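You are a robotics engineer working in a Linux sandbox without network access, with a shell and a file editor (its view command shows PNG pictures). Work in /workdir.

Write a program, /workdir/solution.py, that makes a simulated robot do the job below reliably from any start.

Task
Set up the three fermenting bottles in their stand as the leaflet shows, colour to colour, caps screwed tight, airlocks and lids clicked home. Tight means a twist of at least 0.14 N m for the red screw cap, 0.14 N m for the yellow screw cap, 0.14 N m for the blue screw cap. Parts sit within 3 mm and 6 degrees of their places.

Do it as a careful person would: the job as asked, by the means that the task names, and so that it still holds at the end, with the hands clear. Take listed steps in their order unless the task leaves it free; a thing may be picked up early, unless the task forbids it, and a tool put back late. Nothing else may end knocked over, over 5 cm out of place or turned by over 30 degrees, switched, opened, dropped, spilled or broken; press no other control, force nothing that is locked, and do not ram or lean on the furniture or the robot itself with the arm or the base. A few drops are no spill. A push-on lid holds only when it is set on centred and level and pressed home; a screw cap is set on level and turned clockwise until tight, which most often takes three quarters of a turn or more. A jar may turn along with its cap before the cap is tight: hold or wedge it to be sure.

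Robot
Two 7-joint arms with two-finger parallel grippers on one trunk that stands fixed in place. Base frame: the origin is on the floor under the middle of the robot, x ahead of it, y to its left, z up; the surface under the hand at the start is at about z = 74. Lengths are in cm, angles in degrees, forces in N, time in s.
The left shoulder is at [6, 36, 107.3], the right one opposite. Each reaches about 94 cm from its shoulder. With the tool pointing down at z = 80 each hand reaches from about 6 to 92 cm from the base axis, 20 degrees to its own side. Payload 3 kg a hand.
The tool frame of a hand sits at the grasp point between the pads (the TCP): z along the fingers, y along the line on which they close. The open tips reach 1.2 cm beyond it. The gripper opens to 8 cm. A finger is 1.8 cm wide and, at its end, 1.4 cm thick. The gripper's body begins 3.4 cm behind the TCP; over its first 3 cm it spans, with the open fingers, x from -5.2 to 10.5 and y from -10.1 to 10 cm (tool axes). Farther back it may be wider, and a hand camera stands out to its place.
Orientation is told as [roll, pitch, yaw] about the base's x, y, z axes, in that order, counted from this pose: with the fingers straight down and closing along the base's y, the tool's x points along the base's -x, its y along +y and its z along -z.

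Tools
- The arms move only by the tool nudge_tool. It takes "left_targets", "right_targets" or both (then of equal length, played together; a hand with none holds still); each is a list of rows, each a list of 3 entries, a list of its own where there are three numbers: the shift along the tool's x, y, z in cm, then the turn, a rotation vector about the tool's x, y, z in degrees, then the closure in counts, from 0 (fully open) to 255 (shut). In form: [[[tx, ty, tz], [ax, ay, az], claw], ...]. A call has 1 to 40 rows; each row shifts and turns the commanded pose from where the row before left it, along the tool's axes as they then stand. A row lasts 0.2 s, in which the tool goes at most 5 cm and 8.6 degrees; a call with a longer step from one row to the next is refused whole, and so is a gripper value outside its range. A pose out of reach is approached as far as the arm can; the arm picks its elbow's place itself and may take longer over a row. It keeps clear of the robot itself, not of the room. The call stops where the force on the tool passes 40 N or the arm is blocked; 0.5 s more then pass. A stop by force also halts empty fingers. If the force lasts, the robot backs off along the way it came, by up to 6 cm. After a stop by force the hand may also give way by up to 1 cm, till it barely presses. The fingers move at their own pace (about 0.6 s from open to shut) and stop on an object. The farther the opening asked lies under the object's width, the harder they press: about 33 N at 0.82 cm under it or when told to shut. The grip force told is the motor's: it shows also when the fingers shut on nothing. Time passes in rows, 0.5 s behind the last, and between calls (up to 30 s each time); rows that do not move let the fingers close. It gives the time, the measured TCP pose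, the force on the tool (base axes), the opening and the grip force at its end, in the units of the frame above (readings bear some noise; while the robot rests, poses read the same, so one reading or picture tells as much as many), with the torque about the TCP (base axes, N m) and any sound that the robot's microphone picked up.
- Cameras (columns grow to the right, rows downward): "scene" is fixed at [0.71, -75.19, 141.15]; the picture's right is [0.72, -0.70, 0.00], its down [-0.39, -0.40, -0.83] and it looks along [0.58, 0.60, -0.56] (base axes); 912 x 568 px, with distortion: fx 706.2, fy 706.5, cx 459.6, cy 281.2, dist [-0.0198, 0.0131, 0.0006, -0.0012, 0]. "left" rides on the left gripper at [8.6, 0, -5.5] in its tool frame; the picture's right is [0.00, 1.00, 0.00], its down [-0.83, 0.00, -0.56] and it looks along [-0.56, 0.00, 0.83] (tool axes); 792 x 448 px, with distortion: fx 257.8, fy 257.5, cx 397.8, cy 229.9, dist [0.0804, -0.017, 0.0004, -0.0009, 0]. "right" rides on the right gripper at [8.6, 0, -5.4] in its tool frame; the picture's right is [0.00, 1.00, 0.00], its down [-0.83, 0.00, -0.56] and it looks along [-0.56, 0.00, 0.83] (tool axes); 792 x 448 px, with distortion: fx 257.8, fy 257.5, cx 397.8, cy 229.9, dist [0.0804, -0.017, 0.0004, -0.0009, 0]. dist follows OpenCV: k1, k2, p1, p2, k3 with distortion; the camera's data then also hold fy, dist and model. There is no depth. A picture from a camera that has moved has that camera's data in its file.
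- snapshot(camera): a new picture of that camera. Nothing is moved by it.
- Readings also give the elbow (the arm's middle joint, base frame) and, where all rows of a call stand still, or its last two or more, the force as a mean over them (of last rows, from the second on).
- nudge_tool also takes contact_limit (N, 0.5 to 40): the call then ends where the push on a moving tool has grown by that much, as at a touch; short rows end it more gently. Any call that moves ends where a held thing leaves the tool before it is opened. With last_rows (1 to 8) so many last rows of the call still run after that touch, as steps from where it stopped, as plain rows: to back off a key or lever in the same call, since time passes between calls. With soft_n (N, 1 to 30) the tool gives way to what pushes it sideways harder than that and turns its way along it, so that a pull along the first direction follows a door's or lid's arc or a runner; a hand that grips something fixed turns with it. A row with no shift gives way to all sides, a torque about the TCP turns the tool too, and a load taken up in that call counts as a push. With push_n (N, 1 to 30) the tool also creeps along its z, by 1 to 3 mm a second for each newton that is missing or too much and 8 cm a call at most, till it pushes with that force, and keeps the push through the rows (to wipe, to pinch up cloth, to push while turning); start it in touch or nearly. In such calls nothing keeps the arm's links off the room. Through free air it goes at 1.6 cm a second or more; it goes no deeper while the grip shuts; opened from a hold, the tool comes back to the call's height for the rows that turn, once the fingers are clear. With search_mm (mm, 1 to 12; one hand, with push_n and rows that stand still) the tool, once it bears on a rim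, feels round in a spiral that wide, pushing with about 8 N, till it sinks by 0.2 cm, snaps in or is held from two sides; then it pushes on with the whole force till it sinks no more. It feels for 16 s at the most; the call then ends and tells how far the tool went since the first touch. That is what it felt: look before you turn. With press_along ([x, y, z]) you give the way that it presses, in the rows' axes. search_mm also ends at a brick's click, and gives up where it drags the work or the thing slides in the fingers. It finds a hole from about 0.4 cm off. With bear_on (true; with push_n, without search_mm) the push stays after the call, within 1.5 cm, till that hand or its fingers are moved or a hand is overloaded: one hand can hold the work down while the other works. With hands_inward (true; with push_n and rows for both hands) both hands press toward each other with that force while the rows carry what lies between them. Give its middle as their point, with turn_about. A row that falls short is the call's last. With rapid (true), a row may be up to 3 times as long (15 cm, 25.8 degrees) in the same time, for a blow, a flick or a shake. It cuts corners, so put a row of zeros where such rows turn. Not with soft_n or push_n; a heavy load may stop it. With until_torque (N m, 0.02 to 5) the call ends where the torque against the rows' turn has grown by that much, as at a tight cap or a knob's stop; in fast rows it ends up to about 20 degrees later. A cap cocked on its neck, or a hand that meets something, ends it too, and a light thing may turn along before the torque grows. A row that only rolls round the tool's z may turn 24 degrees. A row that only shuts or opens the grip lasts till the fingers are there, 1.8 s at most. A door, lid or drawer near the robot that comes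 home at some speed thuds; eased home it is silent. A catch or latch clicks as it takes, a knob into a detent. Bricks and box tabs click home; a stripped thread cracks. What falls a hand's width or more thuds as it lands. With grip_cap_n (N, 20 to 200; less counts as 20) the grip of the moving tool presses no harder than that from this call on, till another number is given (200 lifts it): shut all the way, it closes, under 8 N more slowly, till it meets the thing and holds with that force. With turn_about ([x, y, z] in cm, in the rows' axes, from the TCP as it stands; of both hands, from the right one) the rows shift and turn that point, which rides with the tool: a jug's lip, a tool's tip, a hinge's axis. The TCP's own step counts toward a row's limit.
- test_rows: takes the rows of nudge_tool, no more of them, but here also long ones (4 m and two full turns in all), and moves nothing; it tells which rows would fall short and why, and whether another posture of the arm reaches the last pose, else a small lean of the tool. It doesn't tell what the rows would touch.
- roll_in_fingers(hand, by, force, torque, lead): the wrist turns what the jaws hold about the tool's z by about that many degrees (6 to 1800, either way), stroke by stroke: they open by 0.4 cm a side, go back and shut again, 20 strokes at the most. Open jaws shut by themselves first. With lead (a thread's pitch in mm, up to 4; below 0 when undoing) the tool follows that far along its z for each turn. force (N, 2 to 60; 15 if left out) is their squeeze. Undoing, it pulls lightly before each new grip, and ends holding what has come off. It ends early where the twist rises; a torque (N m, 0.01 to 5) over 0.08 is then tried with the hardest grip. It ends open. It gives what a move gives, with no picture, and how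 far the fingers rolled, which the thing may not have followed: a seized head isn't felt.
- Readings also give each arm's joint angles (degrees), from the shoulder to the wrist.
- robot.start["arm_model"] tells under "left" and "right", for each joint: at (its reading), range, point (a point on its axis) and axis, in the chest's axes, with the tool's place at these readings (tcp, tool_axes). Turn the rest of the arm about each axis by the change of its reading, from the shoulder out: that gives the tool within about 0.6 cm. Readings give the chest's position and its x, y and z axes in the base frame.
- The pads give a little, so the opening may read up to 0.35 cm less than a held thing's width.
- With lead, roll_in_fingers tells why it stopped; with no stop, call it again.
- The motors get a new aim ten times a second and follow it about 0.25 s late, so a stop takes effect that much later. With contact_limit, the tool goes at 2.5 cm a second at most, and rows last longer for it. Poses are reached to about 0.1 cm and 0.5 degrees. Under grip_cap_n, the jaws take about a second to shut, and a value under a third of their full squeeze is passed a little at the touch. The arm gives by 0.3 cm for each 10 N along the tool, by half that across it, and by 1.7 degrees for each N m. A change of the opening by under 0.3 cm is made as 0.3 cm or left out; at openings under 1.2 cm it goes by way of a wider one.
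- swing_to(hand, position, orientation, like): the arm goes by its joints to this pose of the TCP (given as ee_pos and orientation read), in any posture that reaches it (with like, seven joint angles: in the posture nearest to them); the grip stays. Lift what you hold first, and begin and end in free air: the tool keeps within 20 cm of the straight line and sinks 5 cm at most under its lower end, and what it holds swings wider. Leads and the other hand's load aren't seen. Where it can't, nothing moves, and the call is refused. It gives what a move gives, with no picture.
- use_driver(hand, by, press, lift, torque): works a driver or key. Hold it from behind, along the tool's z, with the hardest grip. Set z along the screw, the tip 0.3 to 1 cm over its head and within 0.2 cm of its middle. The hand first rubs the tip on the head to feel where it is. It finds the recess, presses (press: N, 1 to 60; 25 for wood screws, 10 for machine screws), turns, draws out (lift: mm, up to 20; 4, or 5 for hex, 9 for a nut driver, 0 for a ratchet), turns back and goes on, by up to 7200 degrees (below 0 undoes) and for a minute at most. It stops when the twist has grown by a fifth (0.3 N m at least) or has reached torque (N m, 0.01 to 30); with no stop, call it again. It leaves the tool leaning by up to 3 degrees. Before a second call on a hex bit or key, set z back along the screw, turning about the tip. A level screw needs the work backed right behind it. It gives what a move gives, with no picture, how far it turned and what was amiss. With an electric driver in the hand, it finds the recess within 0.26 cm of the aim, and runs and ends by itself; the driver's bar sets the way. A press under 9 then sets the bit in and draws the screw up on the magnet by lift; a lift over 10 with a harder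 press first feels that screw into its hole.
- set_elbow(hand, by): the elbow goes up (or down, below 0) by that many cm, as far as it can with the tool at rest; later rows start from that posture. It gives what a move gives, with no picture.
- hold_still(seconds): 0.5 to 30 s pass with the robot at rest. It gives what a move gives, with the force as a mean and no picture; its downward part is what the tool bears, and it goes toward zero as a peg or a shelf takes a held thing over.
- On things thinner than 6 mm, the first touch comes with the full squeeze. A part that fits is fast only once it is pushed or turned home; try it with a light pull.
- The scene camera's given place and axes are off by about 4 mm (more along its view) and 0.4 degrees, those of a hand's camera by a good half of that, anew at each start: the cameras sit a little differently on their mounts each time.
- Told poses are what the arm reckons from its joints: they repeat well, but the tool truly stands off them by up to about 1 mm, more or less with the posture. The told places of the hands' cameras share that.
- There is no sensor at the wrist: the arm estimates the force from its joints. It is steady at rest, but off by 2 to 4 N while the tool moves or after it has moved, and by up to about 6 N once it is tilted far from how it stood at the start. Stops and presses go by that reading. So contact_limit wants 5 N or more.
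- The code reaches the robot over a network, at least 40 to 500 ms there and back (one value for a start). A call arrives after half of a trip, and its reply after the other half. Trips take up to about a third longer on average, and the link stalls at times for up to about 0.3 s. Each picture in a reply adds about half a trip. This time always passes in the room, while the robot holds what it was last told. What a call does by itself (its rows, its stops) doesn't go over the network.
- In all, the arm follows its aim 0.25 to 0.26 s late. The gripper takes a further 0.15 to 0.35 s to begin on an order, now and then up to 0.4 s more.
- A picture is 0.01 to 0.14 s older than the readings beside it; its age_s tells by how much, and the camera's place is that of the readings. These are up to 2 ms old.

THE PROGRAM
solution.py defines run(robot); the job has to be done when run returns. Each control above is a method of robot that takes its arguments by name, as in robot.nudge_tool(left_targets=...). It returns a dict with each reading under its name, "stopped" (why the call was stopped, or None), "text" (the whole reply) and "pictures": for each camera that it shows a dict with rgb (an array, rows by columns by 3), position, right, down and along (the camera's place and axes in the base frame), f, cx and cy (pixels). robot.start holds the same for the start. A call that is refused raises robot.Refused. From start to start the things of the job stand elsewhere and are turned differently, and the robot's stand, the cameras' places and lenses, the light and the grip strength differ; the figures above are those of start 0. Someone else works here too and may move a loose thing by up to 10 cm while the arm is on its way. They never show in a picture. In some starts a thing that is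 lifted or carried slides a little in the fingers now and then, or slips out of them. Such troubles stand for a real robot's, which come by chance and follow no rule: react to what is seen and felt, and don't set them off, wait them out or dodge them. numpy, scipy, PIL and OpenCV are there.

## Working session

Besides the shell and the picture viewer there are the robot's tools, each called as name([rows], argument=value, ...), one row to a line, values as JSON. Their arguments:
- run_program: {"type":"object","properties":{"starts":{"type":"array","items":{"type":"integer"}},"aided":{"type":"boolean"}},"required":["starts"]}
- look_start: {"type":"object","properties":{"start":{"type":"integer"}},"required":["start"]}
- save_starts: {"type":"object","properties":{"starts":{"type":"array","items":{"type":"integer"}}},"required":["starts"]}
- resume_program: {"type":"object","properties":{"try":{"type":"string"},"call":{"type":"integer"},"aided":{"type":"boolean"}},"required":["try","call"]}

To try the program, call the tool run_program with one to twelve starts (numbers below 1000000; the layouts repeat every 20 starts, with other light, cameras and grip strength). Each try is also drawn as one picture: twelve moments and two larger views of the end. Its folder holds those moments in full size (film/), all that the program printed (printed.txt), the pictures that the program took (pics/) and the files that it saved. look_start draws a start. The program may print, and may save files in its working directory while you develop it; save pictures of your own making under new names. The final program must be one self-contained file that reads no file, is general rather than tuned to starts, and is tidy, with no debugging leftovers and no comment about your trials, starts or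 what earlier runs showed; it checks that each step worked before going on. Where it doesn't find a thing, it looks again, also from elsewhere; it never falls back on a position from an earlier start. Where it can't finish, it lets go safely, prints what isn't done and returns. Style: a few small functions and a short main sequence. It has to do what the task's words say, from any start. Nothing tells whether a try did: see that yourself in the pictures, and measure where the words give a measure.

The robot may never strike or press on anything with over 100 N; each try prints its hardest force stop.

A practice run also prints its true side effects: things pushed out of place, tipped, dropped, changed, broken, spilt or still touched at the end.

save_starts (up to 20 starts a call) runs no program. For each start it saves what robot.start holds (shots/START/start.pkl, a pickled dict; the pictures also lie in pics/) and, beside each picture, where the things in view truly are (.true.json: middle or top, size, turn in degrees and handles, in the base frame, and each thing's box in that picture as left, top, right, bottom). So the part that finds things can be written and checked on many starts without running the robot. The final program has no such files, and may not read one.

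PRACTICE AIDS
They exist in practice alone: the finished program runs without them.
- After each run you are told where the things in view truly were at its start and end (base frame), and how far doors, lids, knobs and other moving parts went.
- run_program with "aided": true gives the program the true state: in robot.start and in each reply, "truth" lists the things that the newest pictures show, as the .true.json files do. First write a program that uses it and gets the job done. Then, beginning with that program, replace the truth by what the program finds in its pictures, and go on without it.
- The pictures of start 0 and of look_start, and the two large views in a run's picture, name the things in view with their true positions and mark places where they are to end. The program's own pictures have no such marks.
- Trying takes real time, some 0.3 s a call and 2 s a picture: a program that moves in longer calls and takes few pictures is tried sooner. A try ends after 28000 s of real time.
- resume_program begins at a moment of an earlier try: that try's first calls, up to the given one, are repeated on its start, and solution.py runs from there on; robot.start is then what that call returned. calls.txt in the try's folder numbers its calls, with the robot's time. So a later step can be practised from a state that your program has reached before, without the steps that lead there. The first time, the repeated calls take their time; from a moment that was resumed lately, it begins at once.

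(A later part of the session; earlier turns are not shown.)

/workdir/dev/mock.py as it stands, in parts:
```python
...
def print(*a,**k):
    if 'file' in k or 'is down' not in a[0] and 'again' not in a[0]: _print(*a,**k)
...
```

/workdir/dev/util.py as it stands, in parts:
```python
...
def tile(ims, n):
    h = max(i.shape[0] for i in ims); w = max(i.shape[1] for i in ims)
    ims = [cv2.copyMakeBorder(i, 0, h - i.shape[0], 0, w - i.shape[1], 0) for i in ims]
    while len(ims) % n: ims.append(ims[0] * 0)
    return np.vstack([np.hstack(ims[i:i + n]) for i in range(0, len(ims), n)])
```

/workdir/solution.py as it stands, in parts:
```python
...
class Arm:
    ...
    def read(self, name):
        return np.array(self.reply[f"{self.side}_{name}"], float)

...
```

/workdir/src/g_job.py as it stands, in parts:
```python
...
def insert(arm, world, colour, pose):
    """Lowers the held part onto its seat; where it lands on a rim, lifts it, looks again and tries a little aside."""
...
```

View /tmp/end.png

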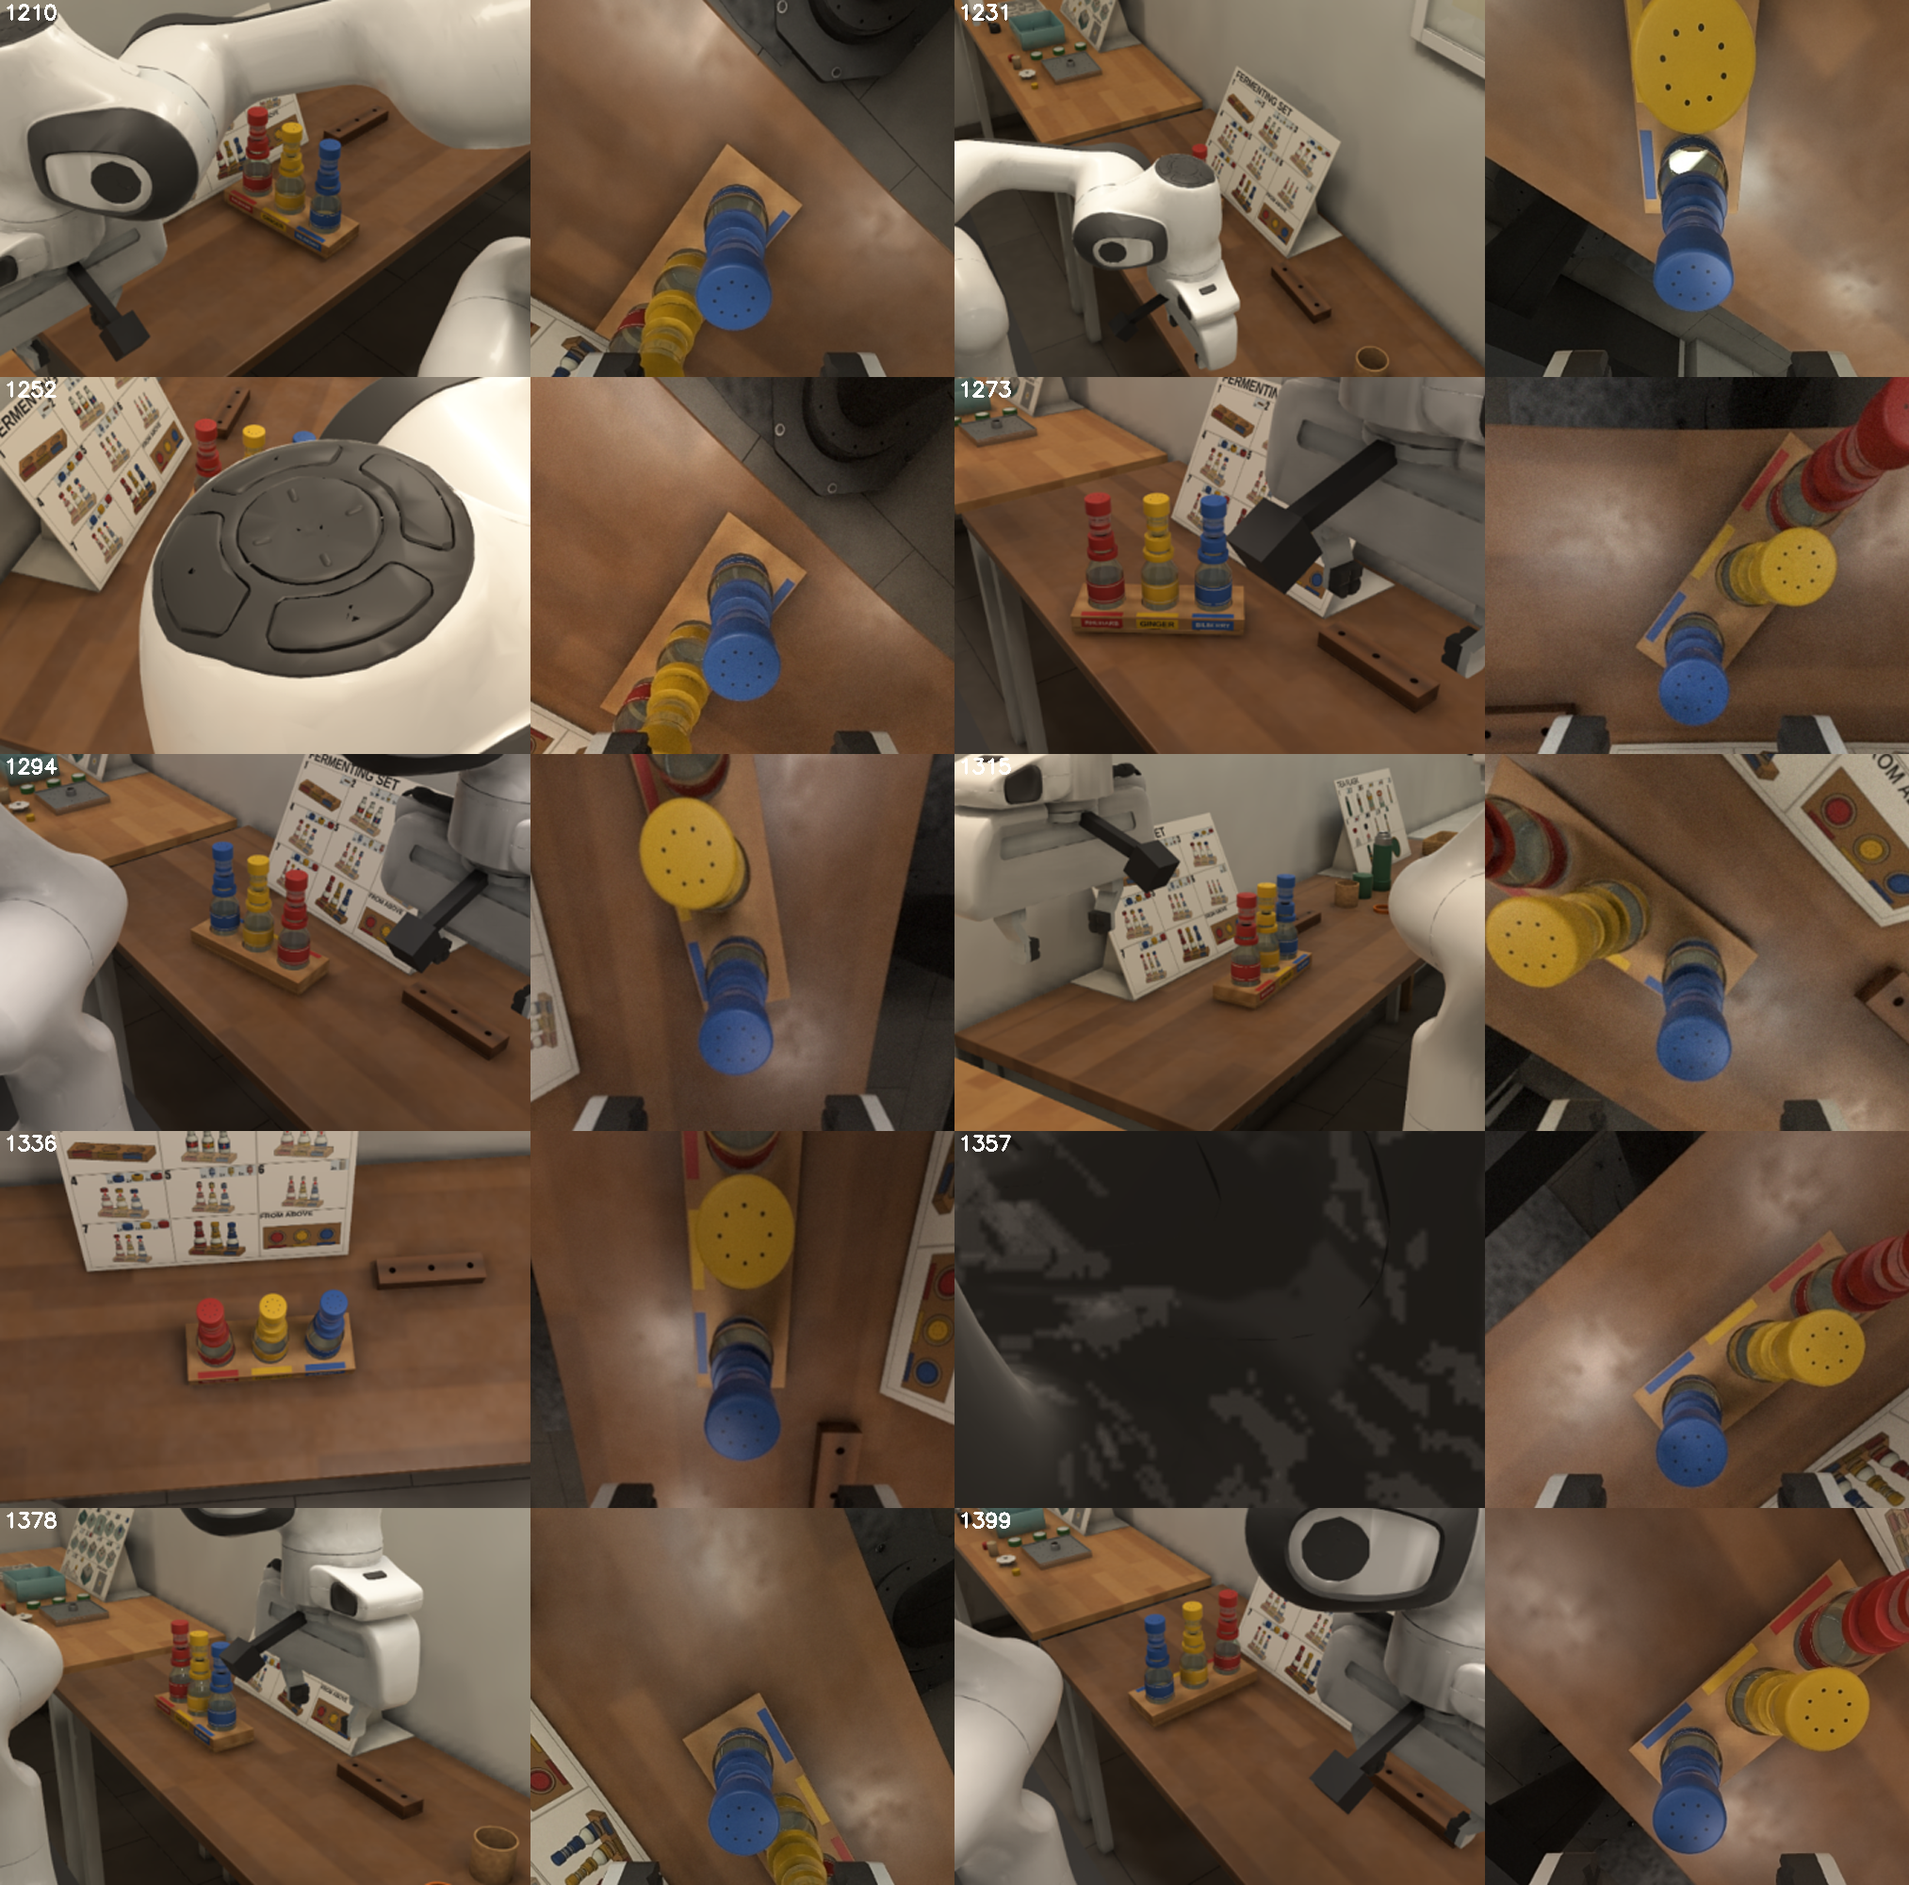

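View /tmp/bells.png

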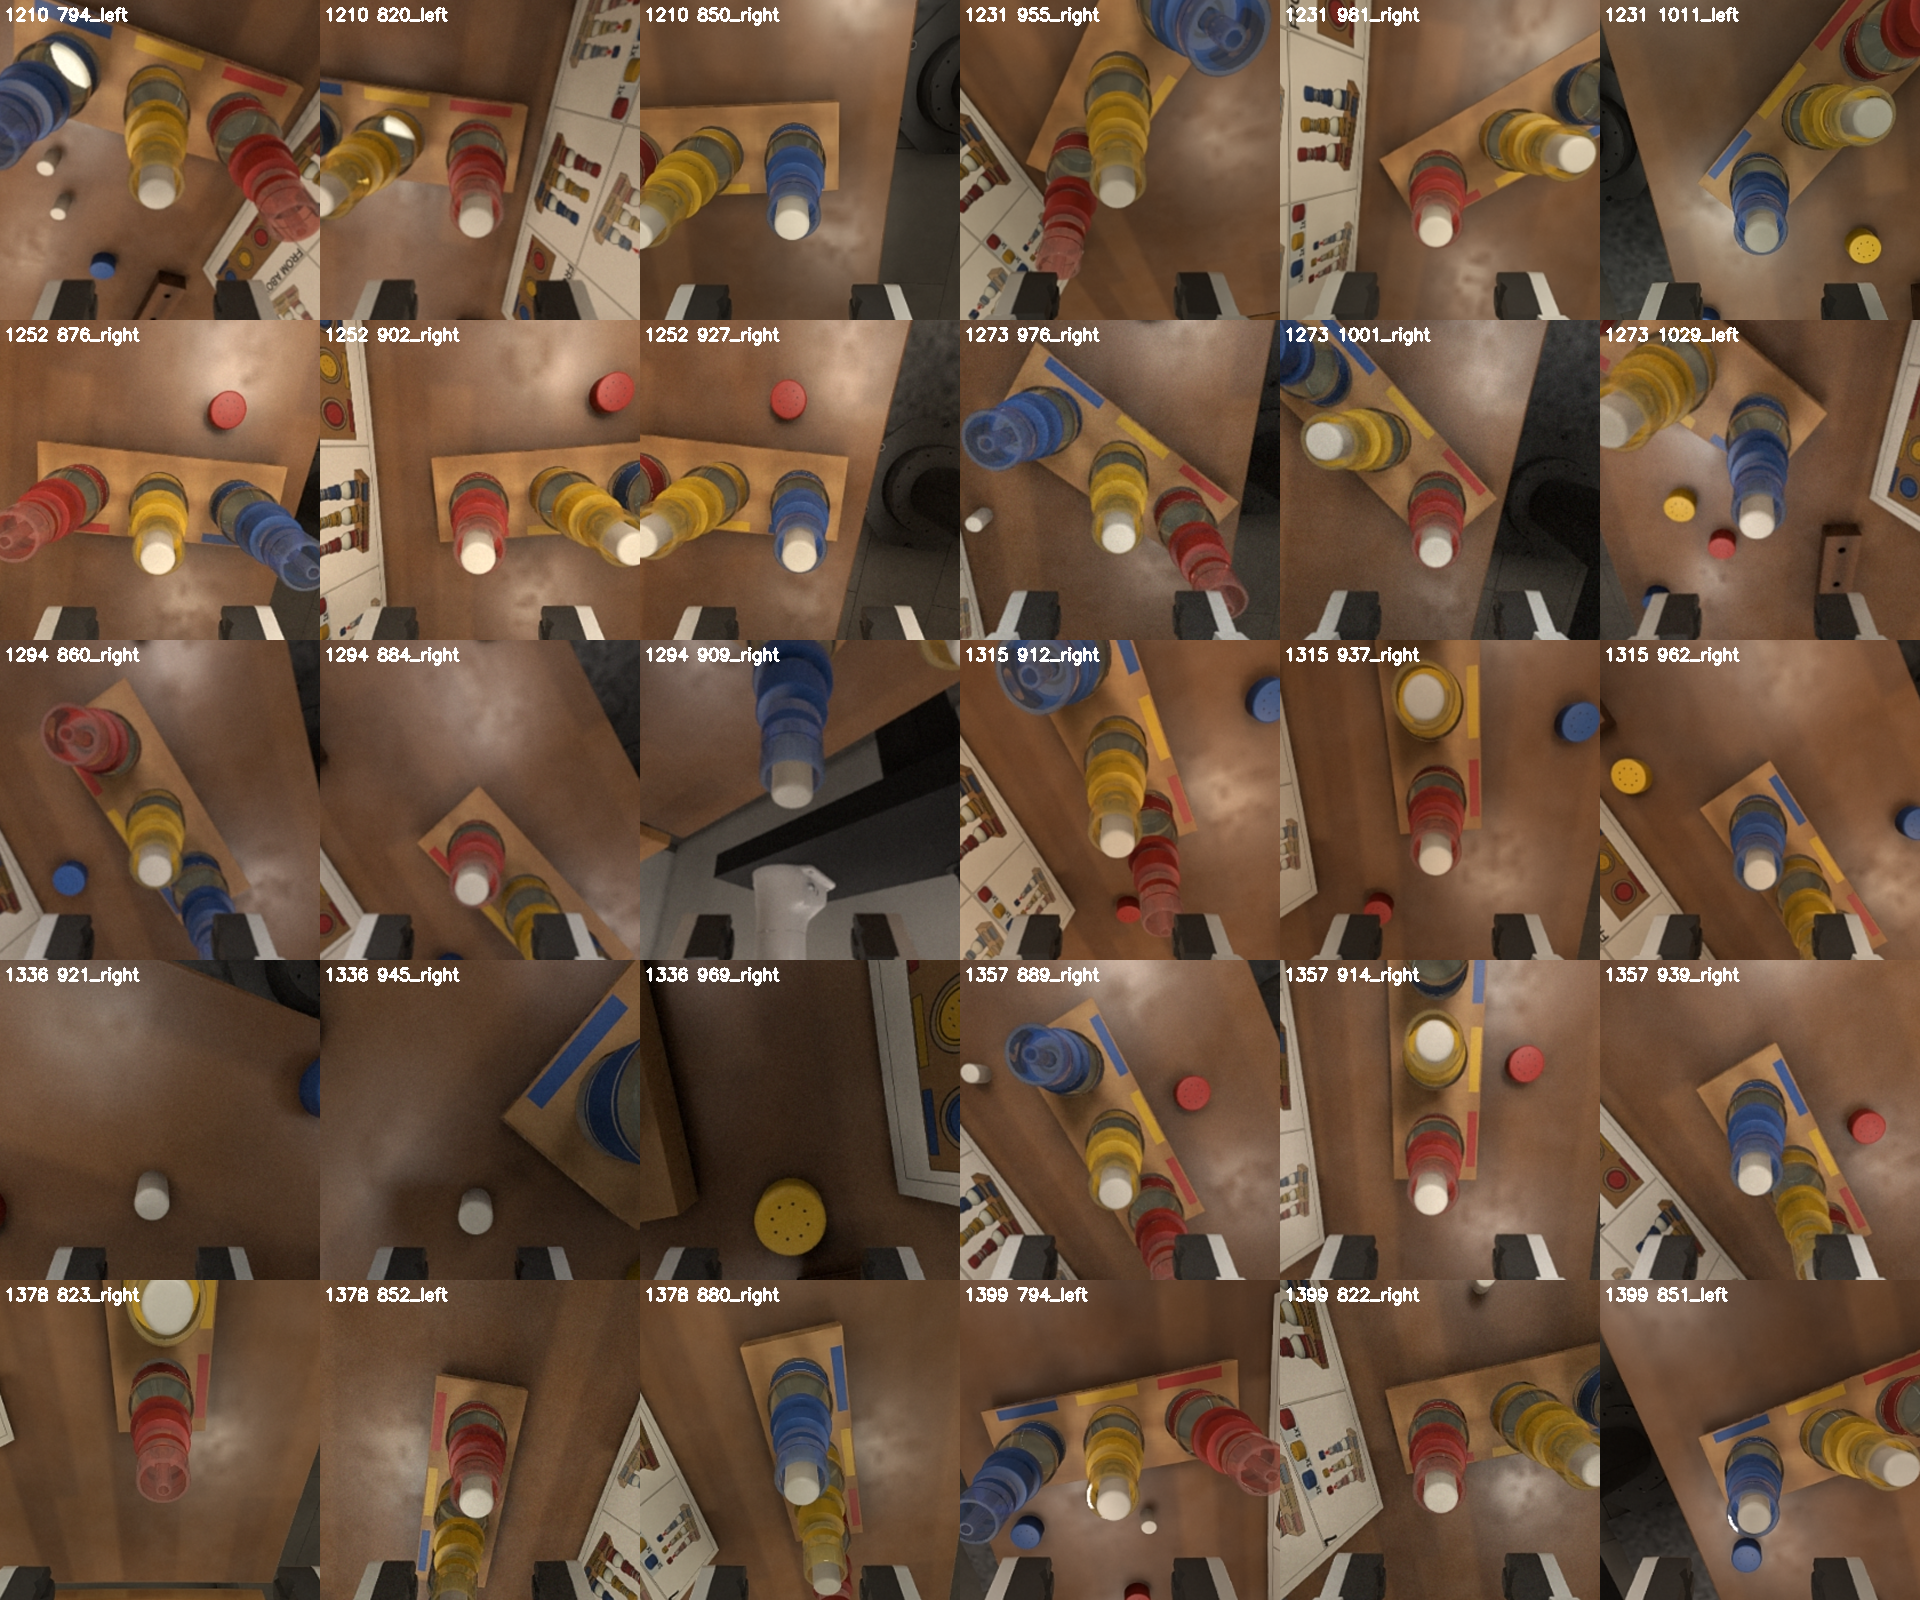

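```bash
cd /workdir && python - <<'E'
import sys,glob,cv2,numpy as np
sys.path.insert(0,'dev')
from util import tile
def hand(d,n,box=(20,380,216,576)):
    f=glob.glob(f'runs/{d}/pics/{n:03d}_*.png')[0]
    h=cv2.resize(cv2.imread(f)[box[0]:box[1],box[2]:box[3]],(320,320),interpolation=cv2.INTER_CUBIC)
    cv2.putText(h,f'{d[9:]} {f.split("/")[-1][:-4]}',(4,20),0,.55,(255,255,255),2); return h
d='045_start1336'
ns=sorted(int(f.split('/')[-1].split('_')[0]) for f in glob.glob(f'runs/{d}/pics/*.png'))
ims=[hand(d,ns[-k]) for k in (17,14,11)]+[hand(d,n) for n in (97,124,135)]
for f in sorted(glob.glob(f'runs/{d}/film/*'))[:6]:
    h=cv2.resize(cv2.imread(f)[40:360,160:480],(320,320)); cv2.putText(h,f.split('/')[-1],(4,20),0,.55,(255,255,255),2); ims.append(h)
ims+=[hand('044_start1147',n) for n in (297,308,313,344,398,409)]
ims+=[hand('044_start1084',n) for n in (723,733,739,769,823,833)]
cv2.imwrite('/tmp/a.png',tile(ims,6))
E
sed -n '120,140p' runs/045_start1336/calls.txt | tr '\n' ';'
```

```text
120 240.4 s nudge_tool;121 241.4 s nudge_tool;122 241.7 s test_rows;123 244.1 s nudge_tool;124 247.1 s nudge_tool;125 248.0 s swing_to;126 249.4 s nudge_tool;127 251.5 s nudge_tool;128 251.8 s snapshot;129 254.9 s nudge_tool;130 255.1 s snapshot;131 257.0 s nudge_tool;132 257.3 s snapshot;133 259.6 s nudge_tool;134 259.9 s snapshot;135 263.2 s nudge_tool;136 264.6 s nudge_tool;137 268.1 s nudge_tool;138 268.4 s snapshot;139 270.9 s nudge_tool;140 271.2 s snapshot;
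```

View /tmp/a.png

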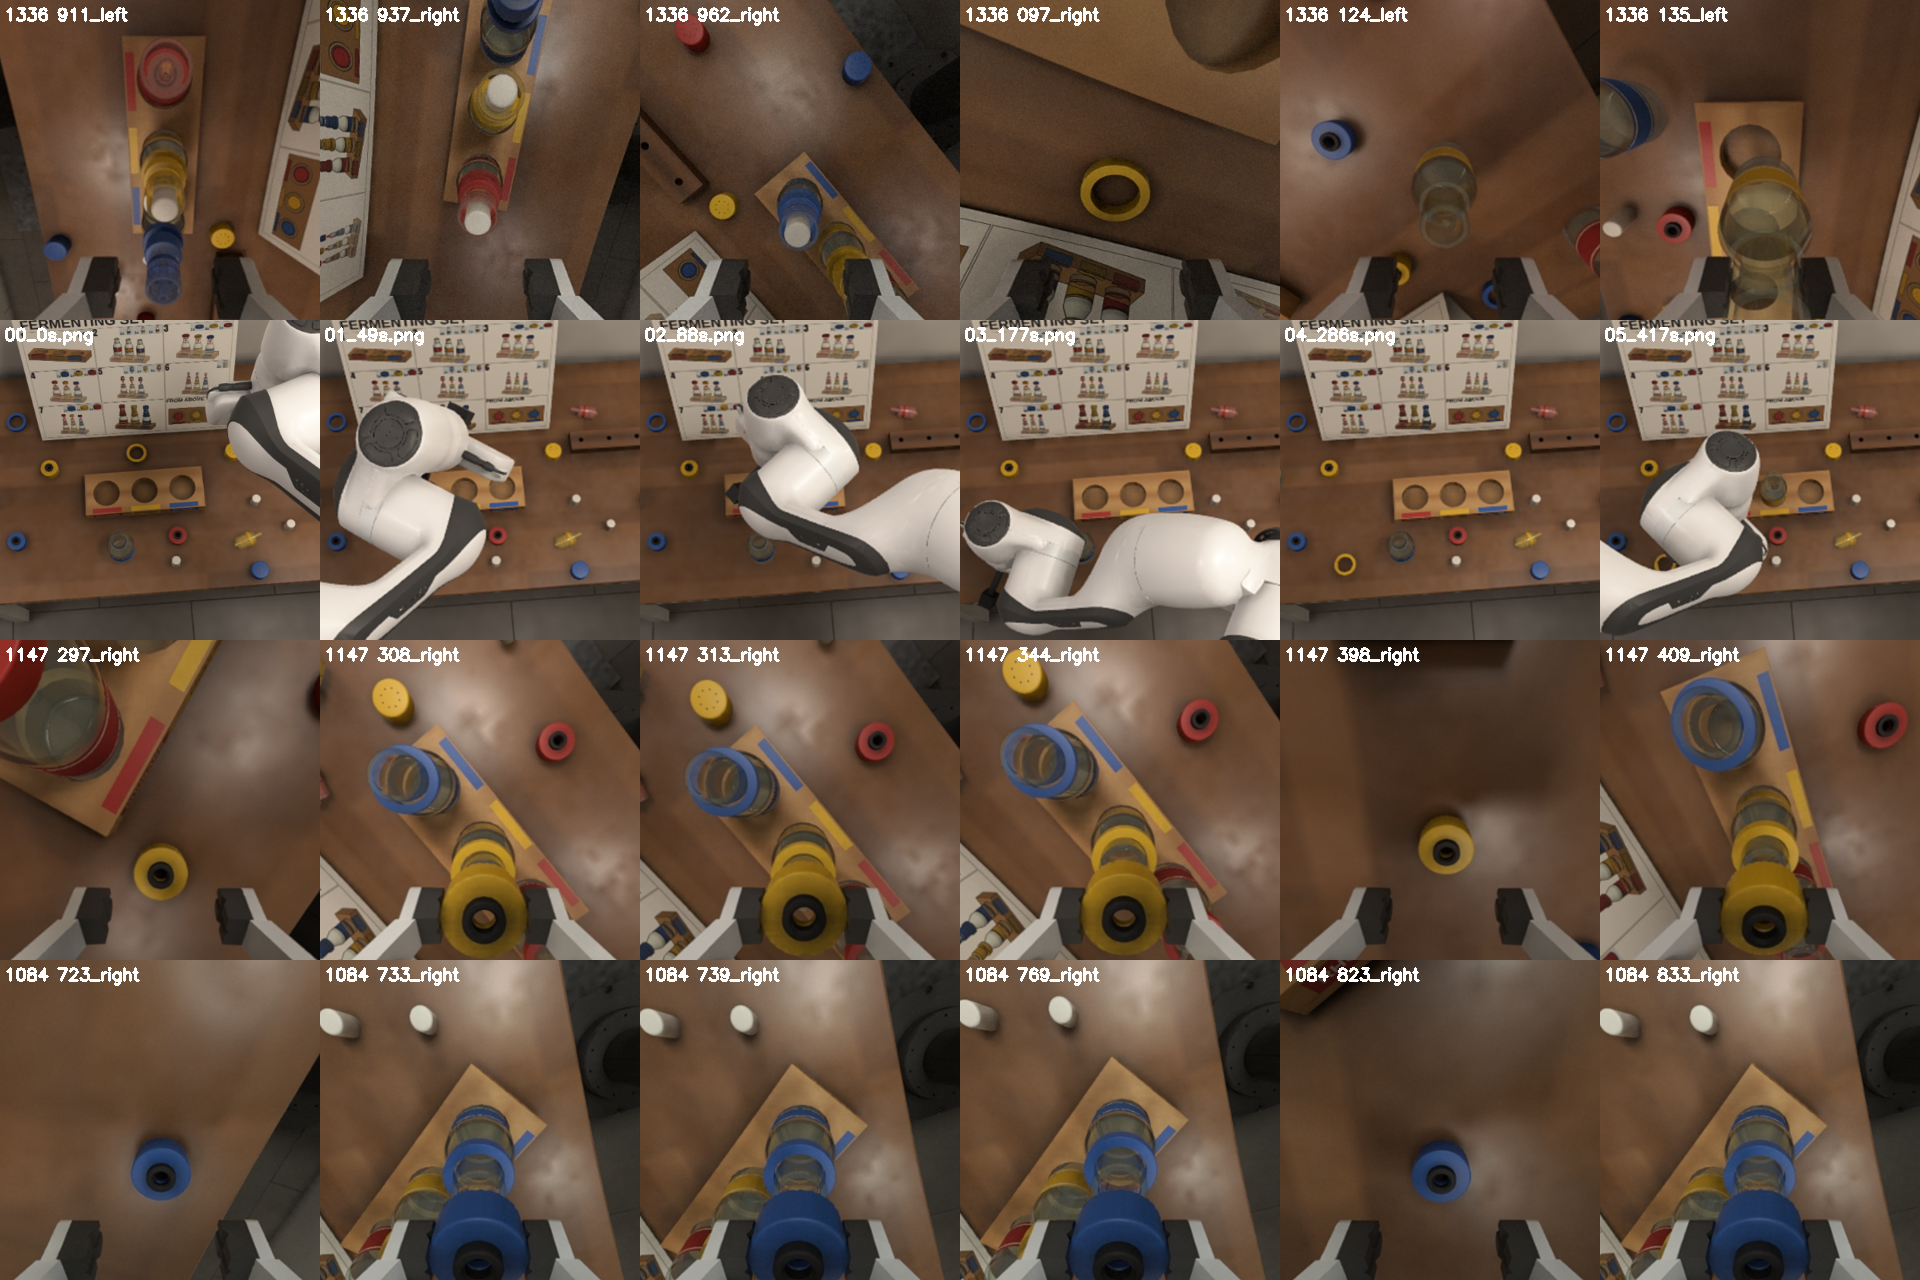

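```bash
cd /workdir && cmp solution.py runs/045_start1399/solution.py && echo "same file as tried" && python - <<'E'
import ast,re,collections,glob
t=open('solution.py').read(); tree=ast.parse(t)
words=collections.Counter(re.findall(r'\w+',t))
names=[n.name for n in ast.walk(tree) if isinstance(n,(ast.FunctionDef,ast.ClassDef))]+[x.id for n in tree.body if isinstance(n,ast.Assign) for x in ast.walk(n.targets[0]) if isinstance(x,ast.Name)]
print('unused:',[n for n in names if words[n]<2 and not n.startswith('__') and n!='run'])
print('leftovers:',re.findall(r'DBG|\bopen\(|pickle|imwrite|imread|truth|trial|TODO',t))
P={f.split('start')[1][:4]:open(f).read() for f in glob.glob('runs/04[45]*/printed.txt')}
tw=[float(x) for p in P.values() for x in re.findall(r'\(([\d.]+) N m',p)]
print(len(P),'tries',len(tw),'caps',min(tw),max(tw))
for k in ('not done','slipped out','in the way','does not go in','missed'): print(k,sum(p.count(k) for p in P.values()),sorted(s for s,p in P.items() if k in p))
E
```

```text
same file as tried
unused: []
leftovers: []
20 tries 60 caps 0.21 0.38
not done 0 []
slipped out 7 ['1000', '1021', '1084', '1147', '1231']
in the way 4 ['1063', '1210', '1273', '1315']
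does not go in 2 ['1084', '1147']
missed 1 ['1273']
```

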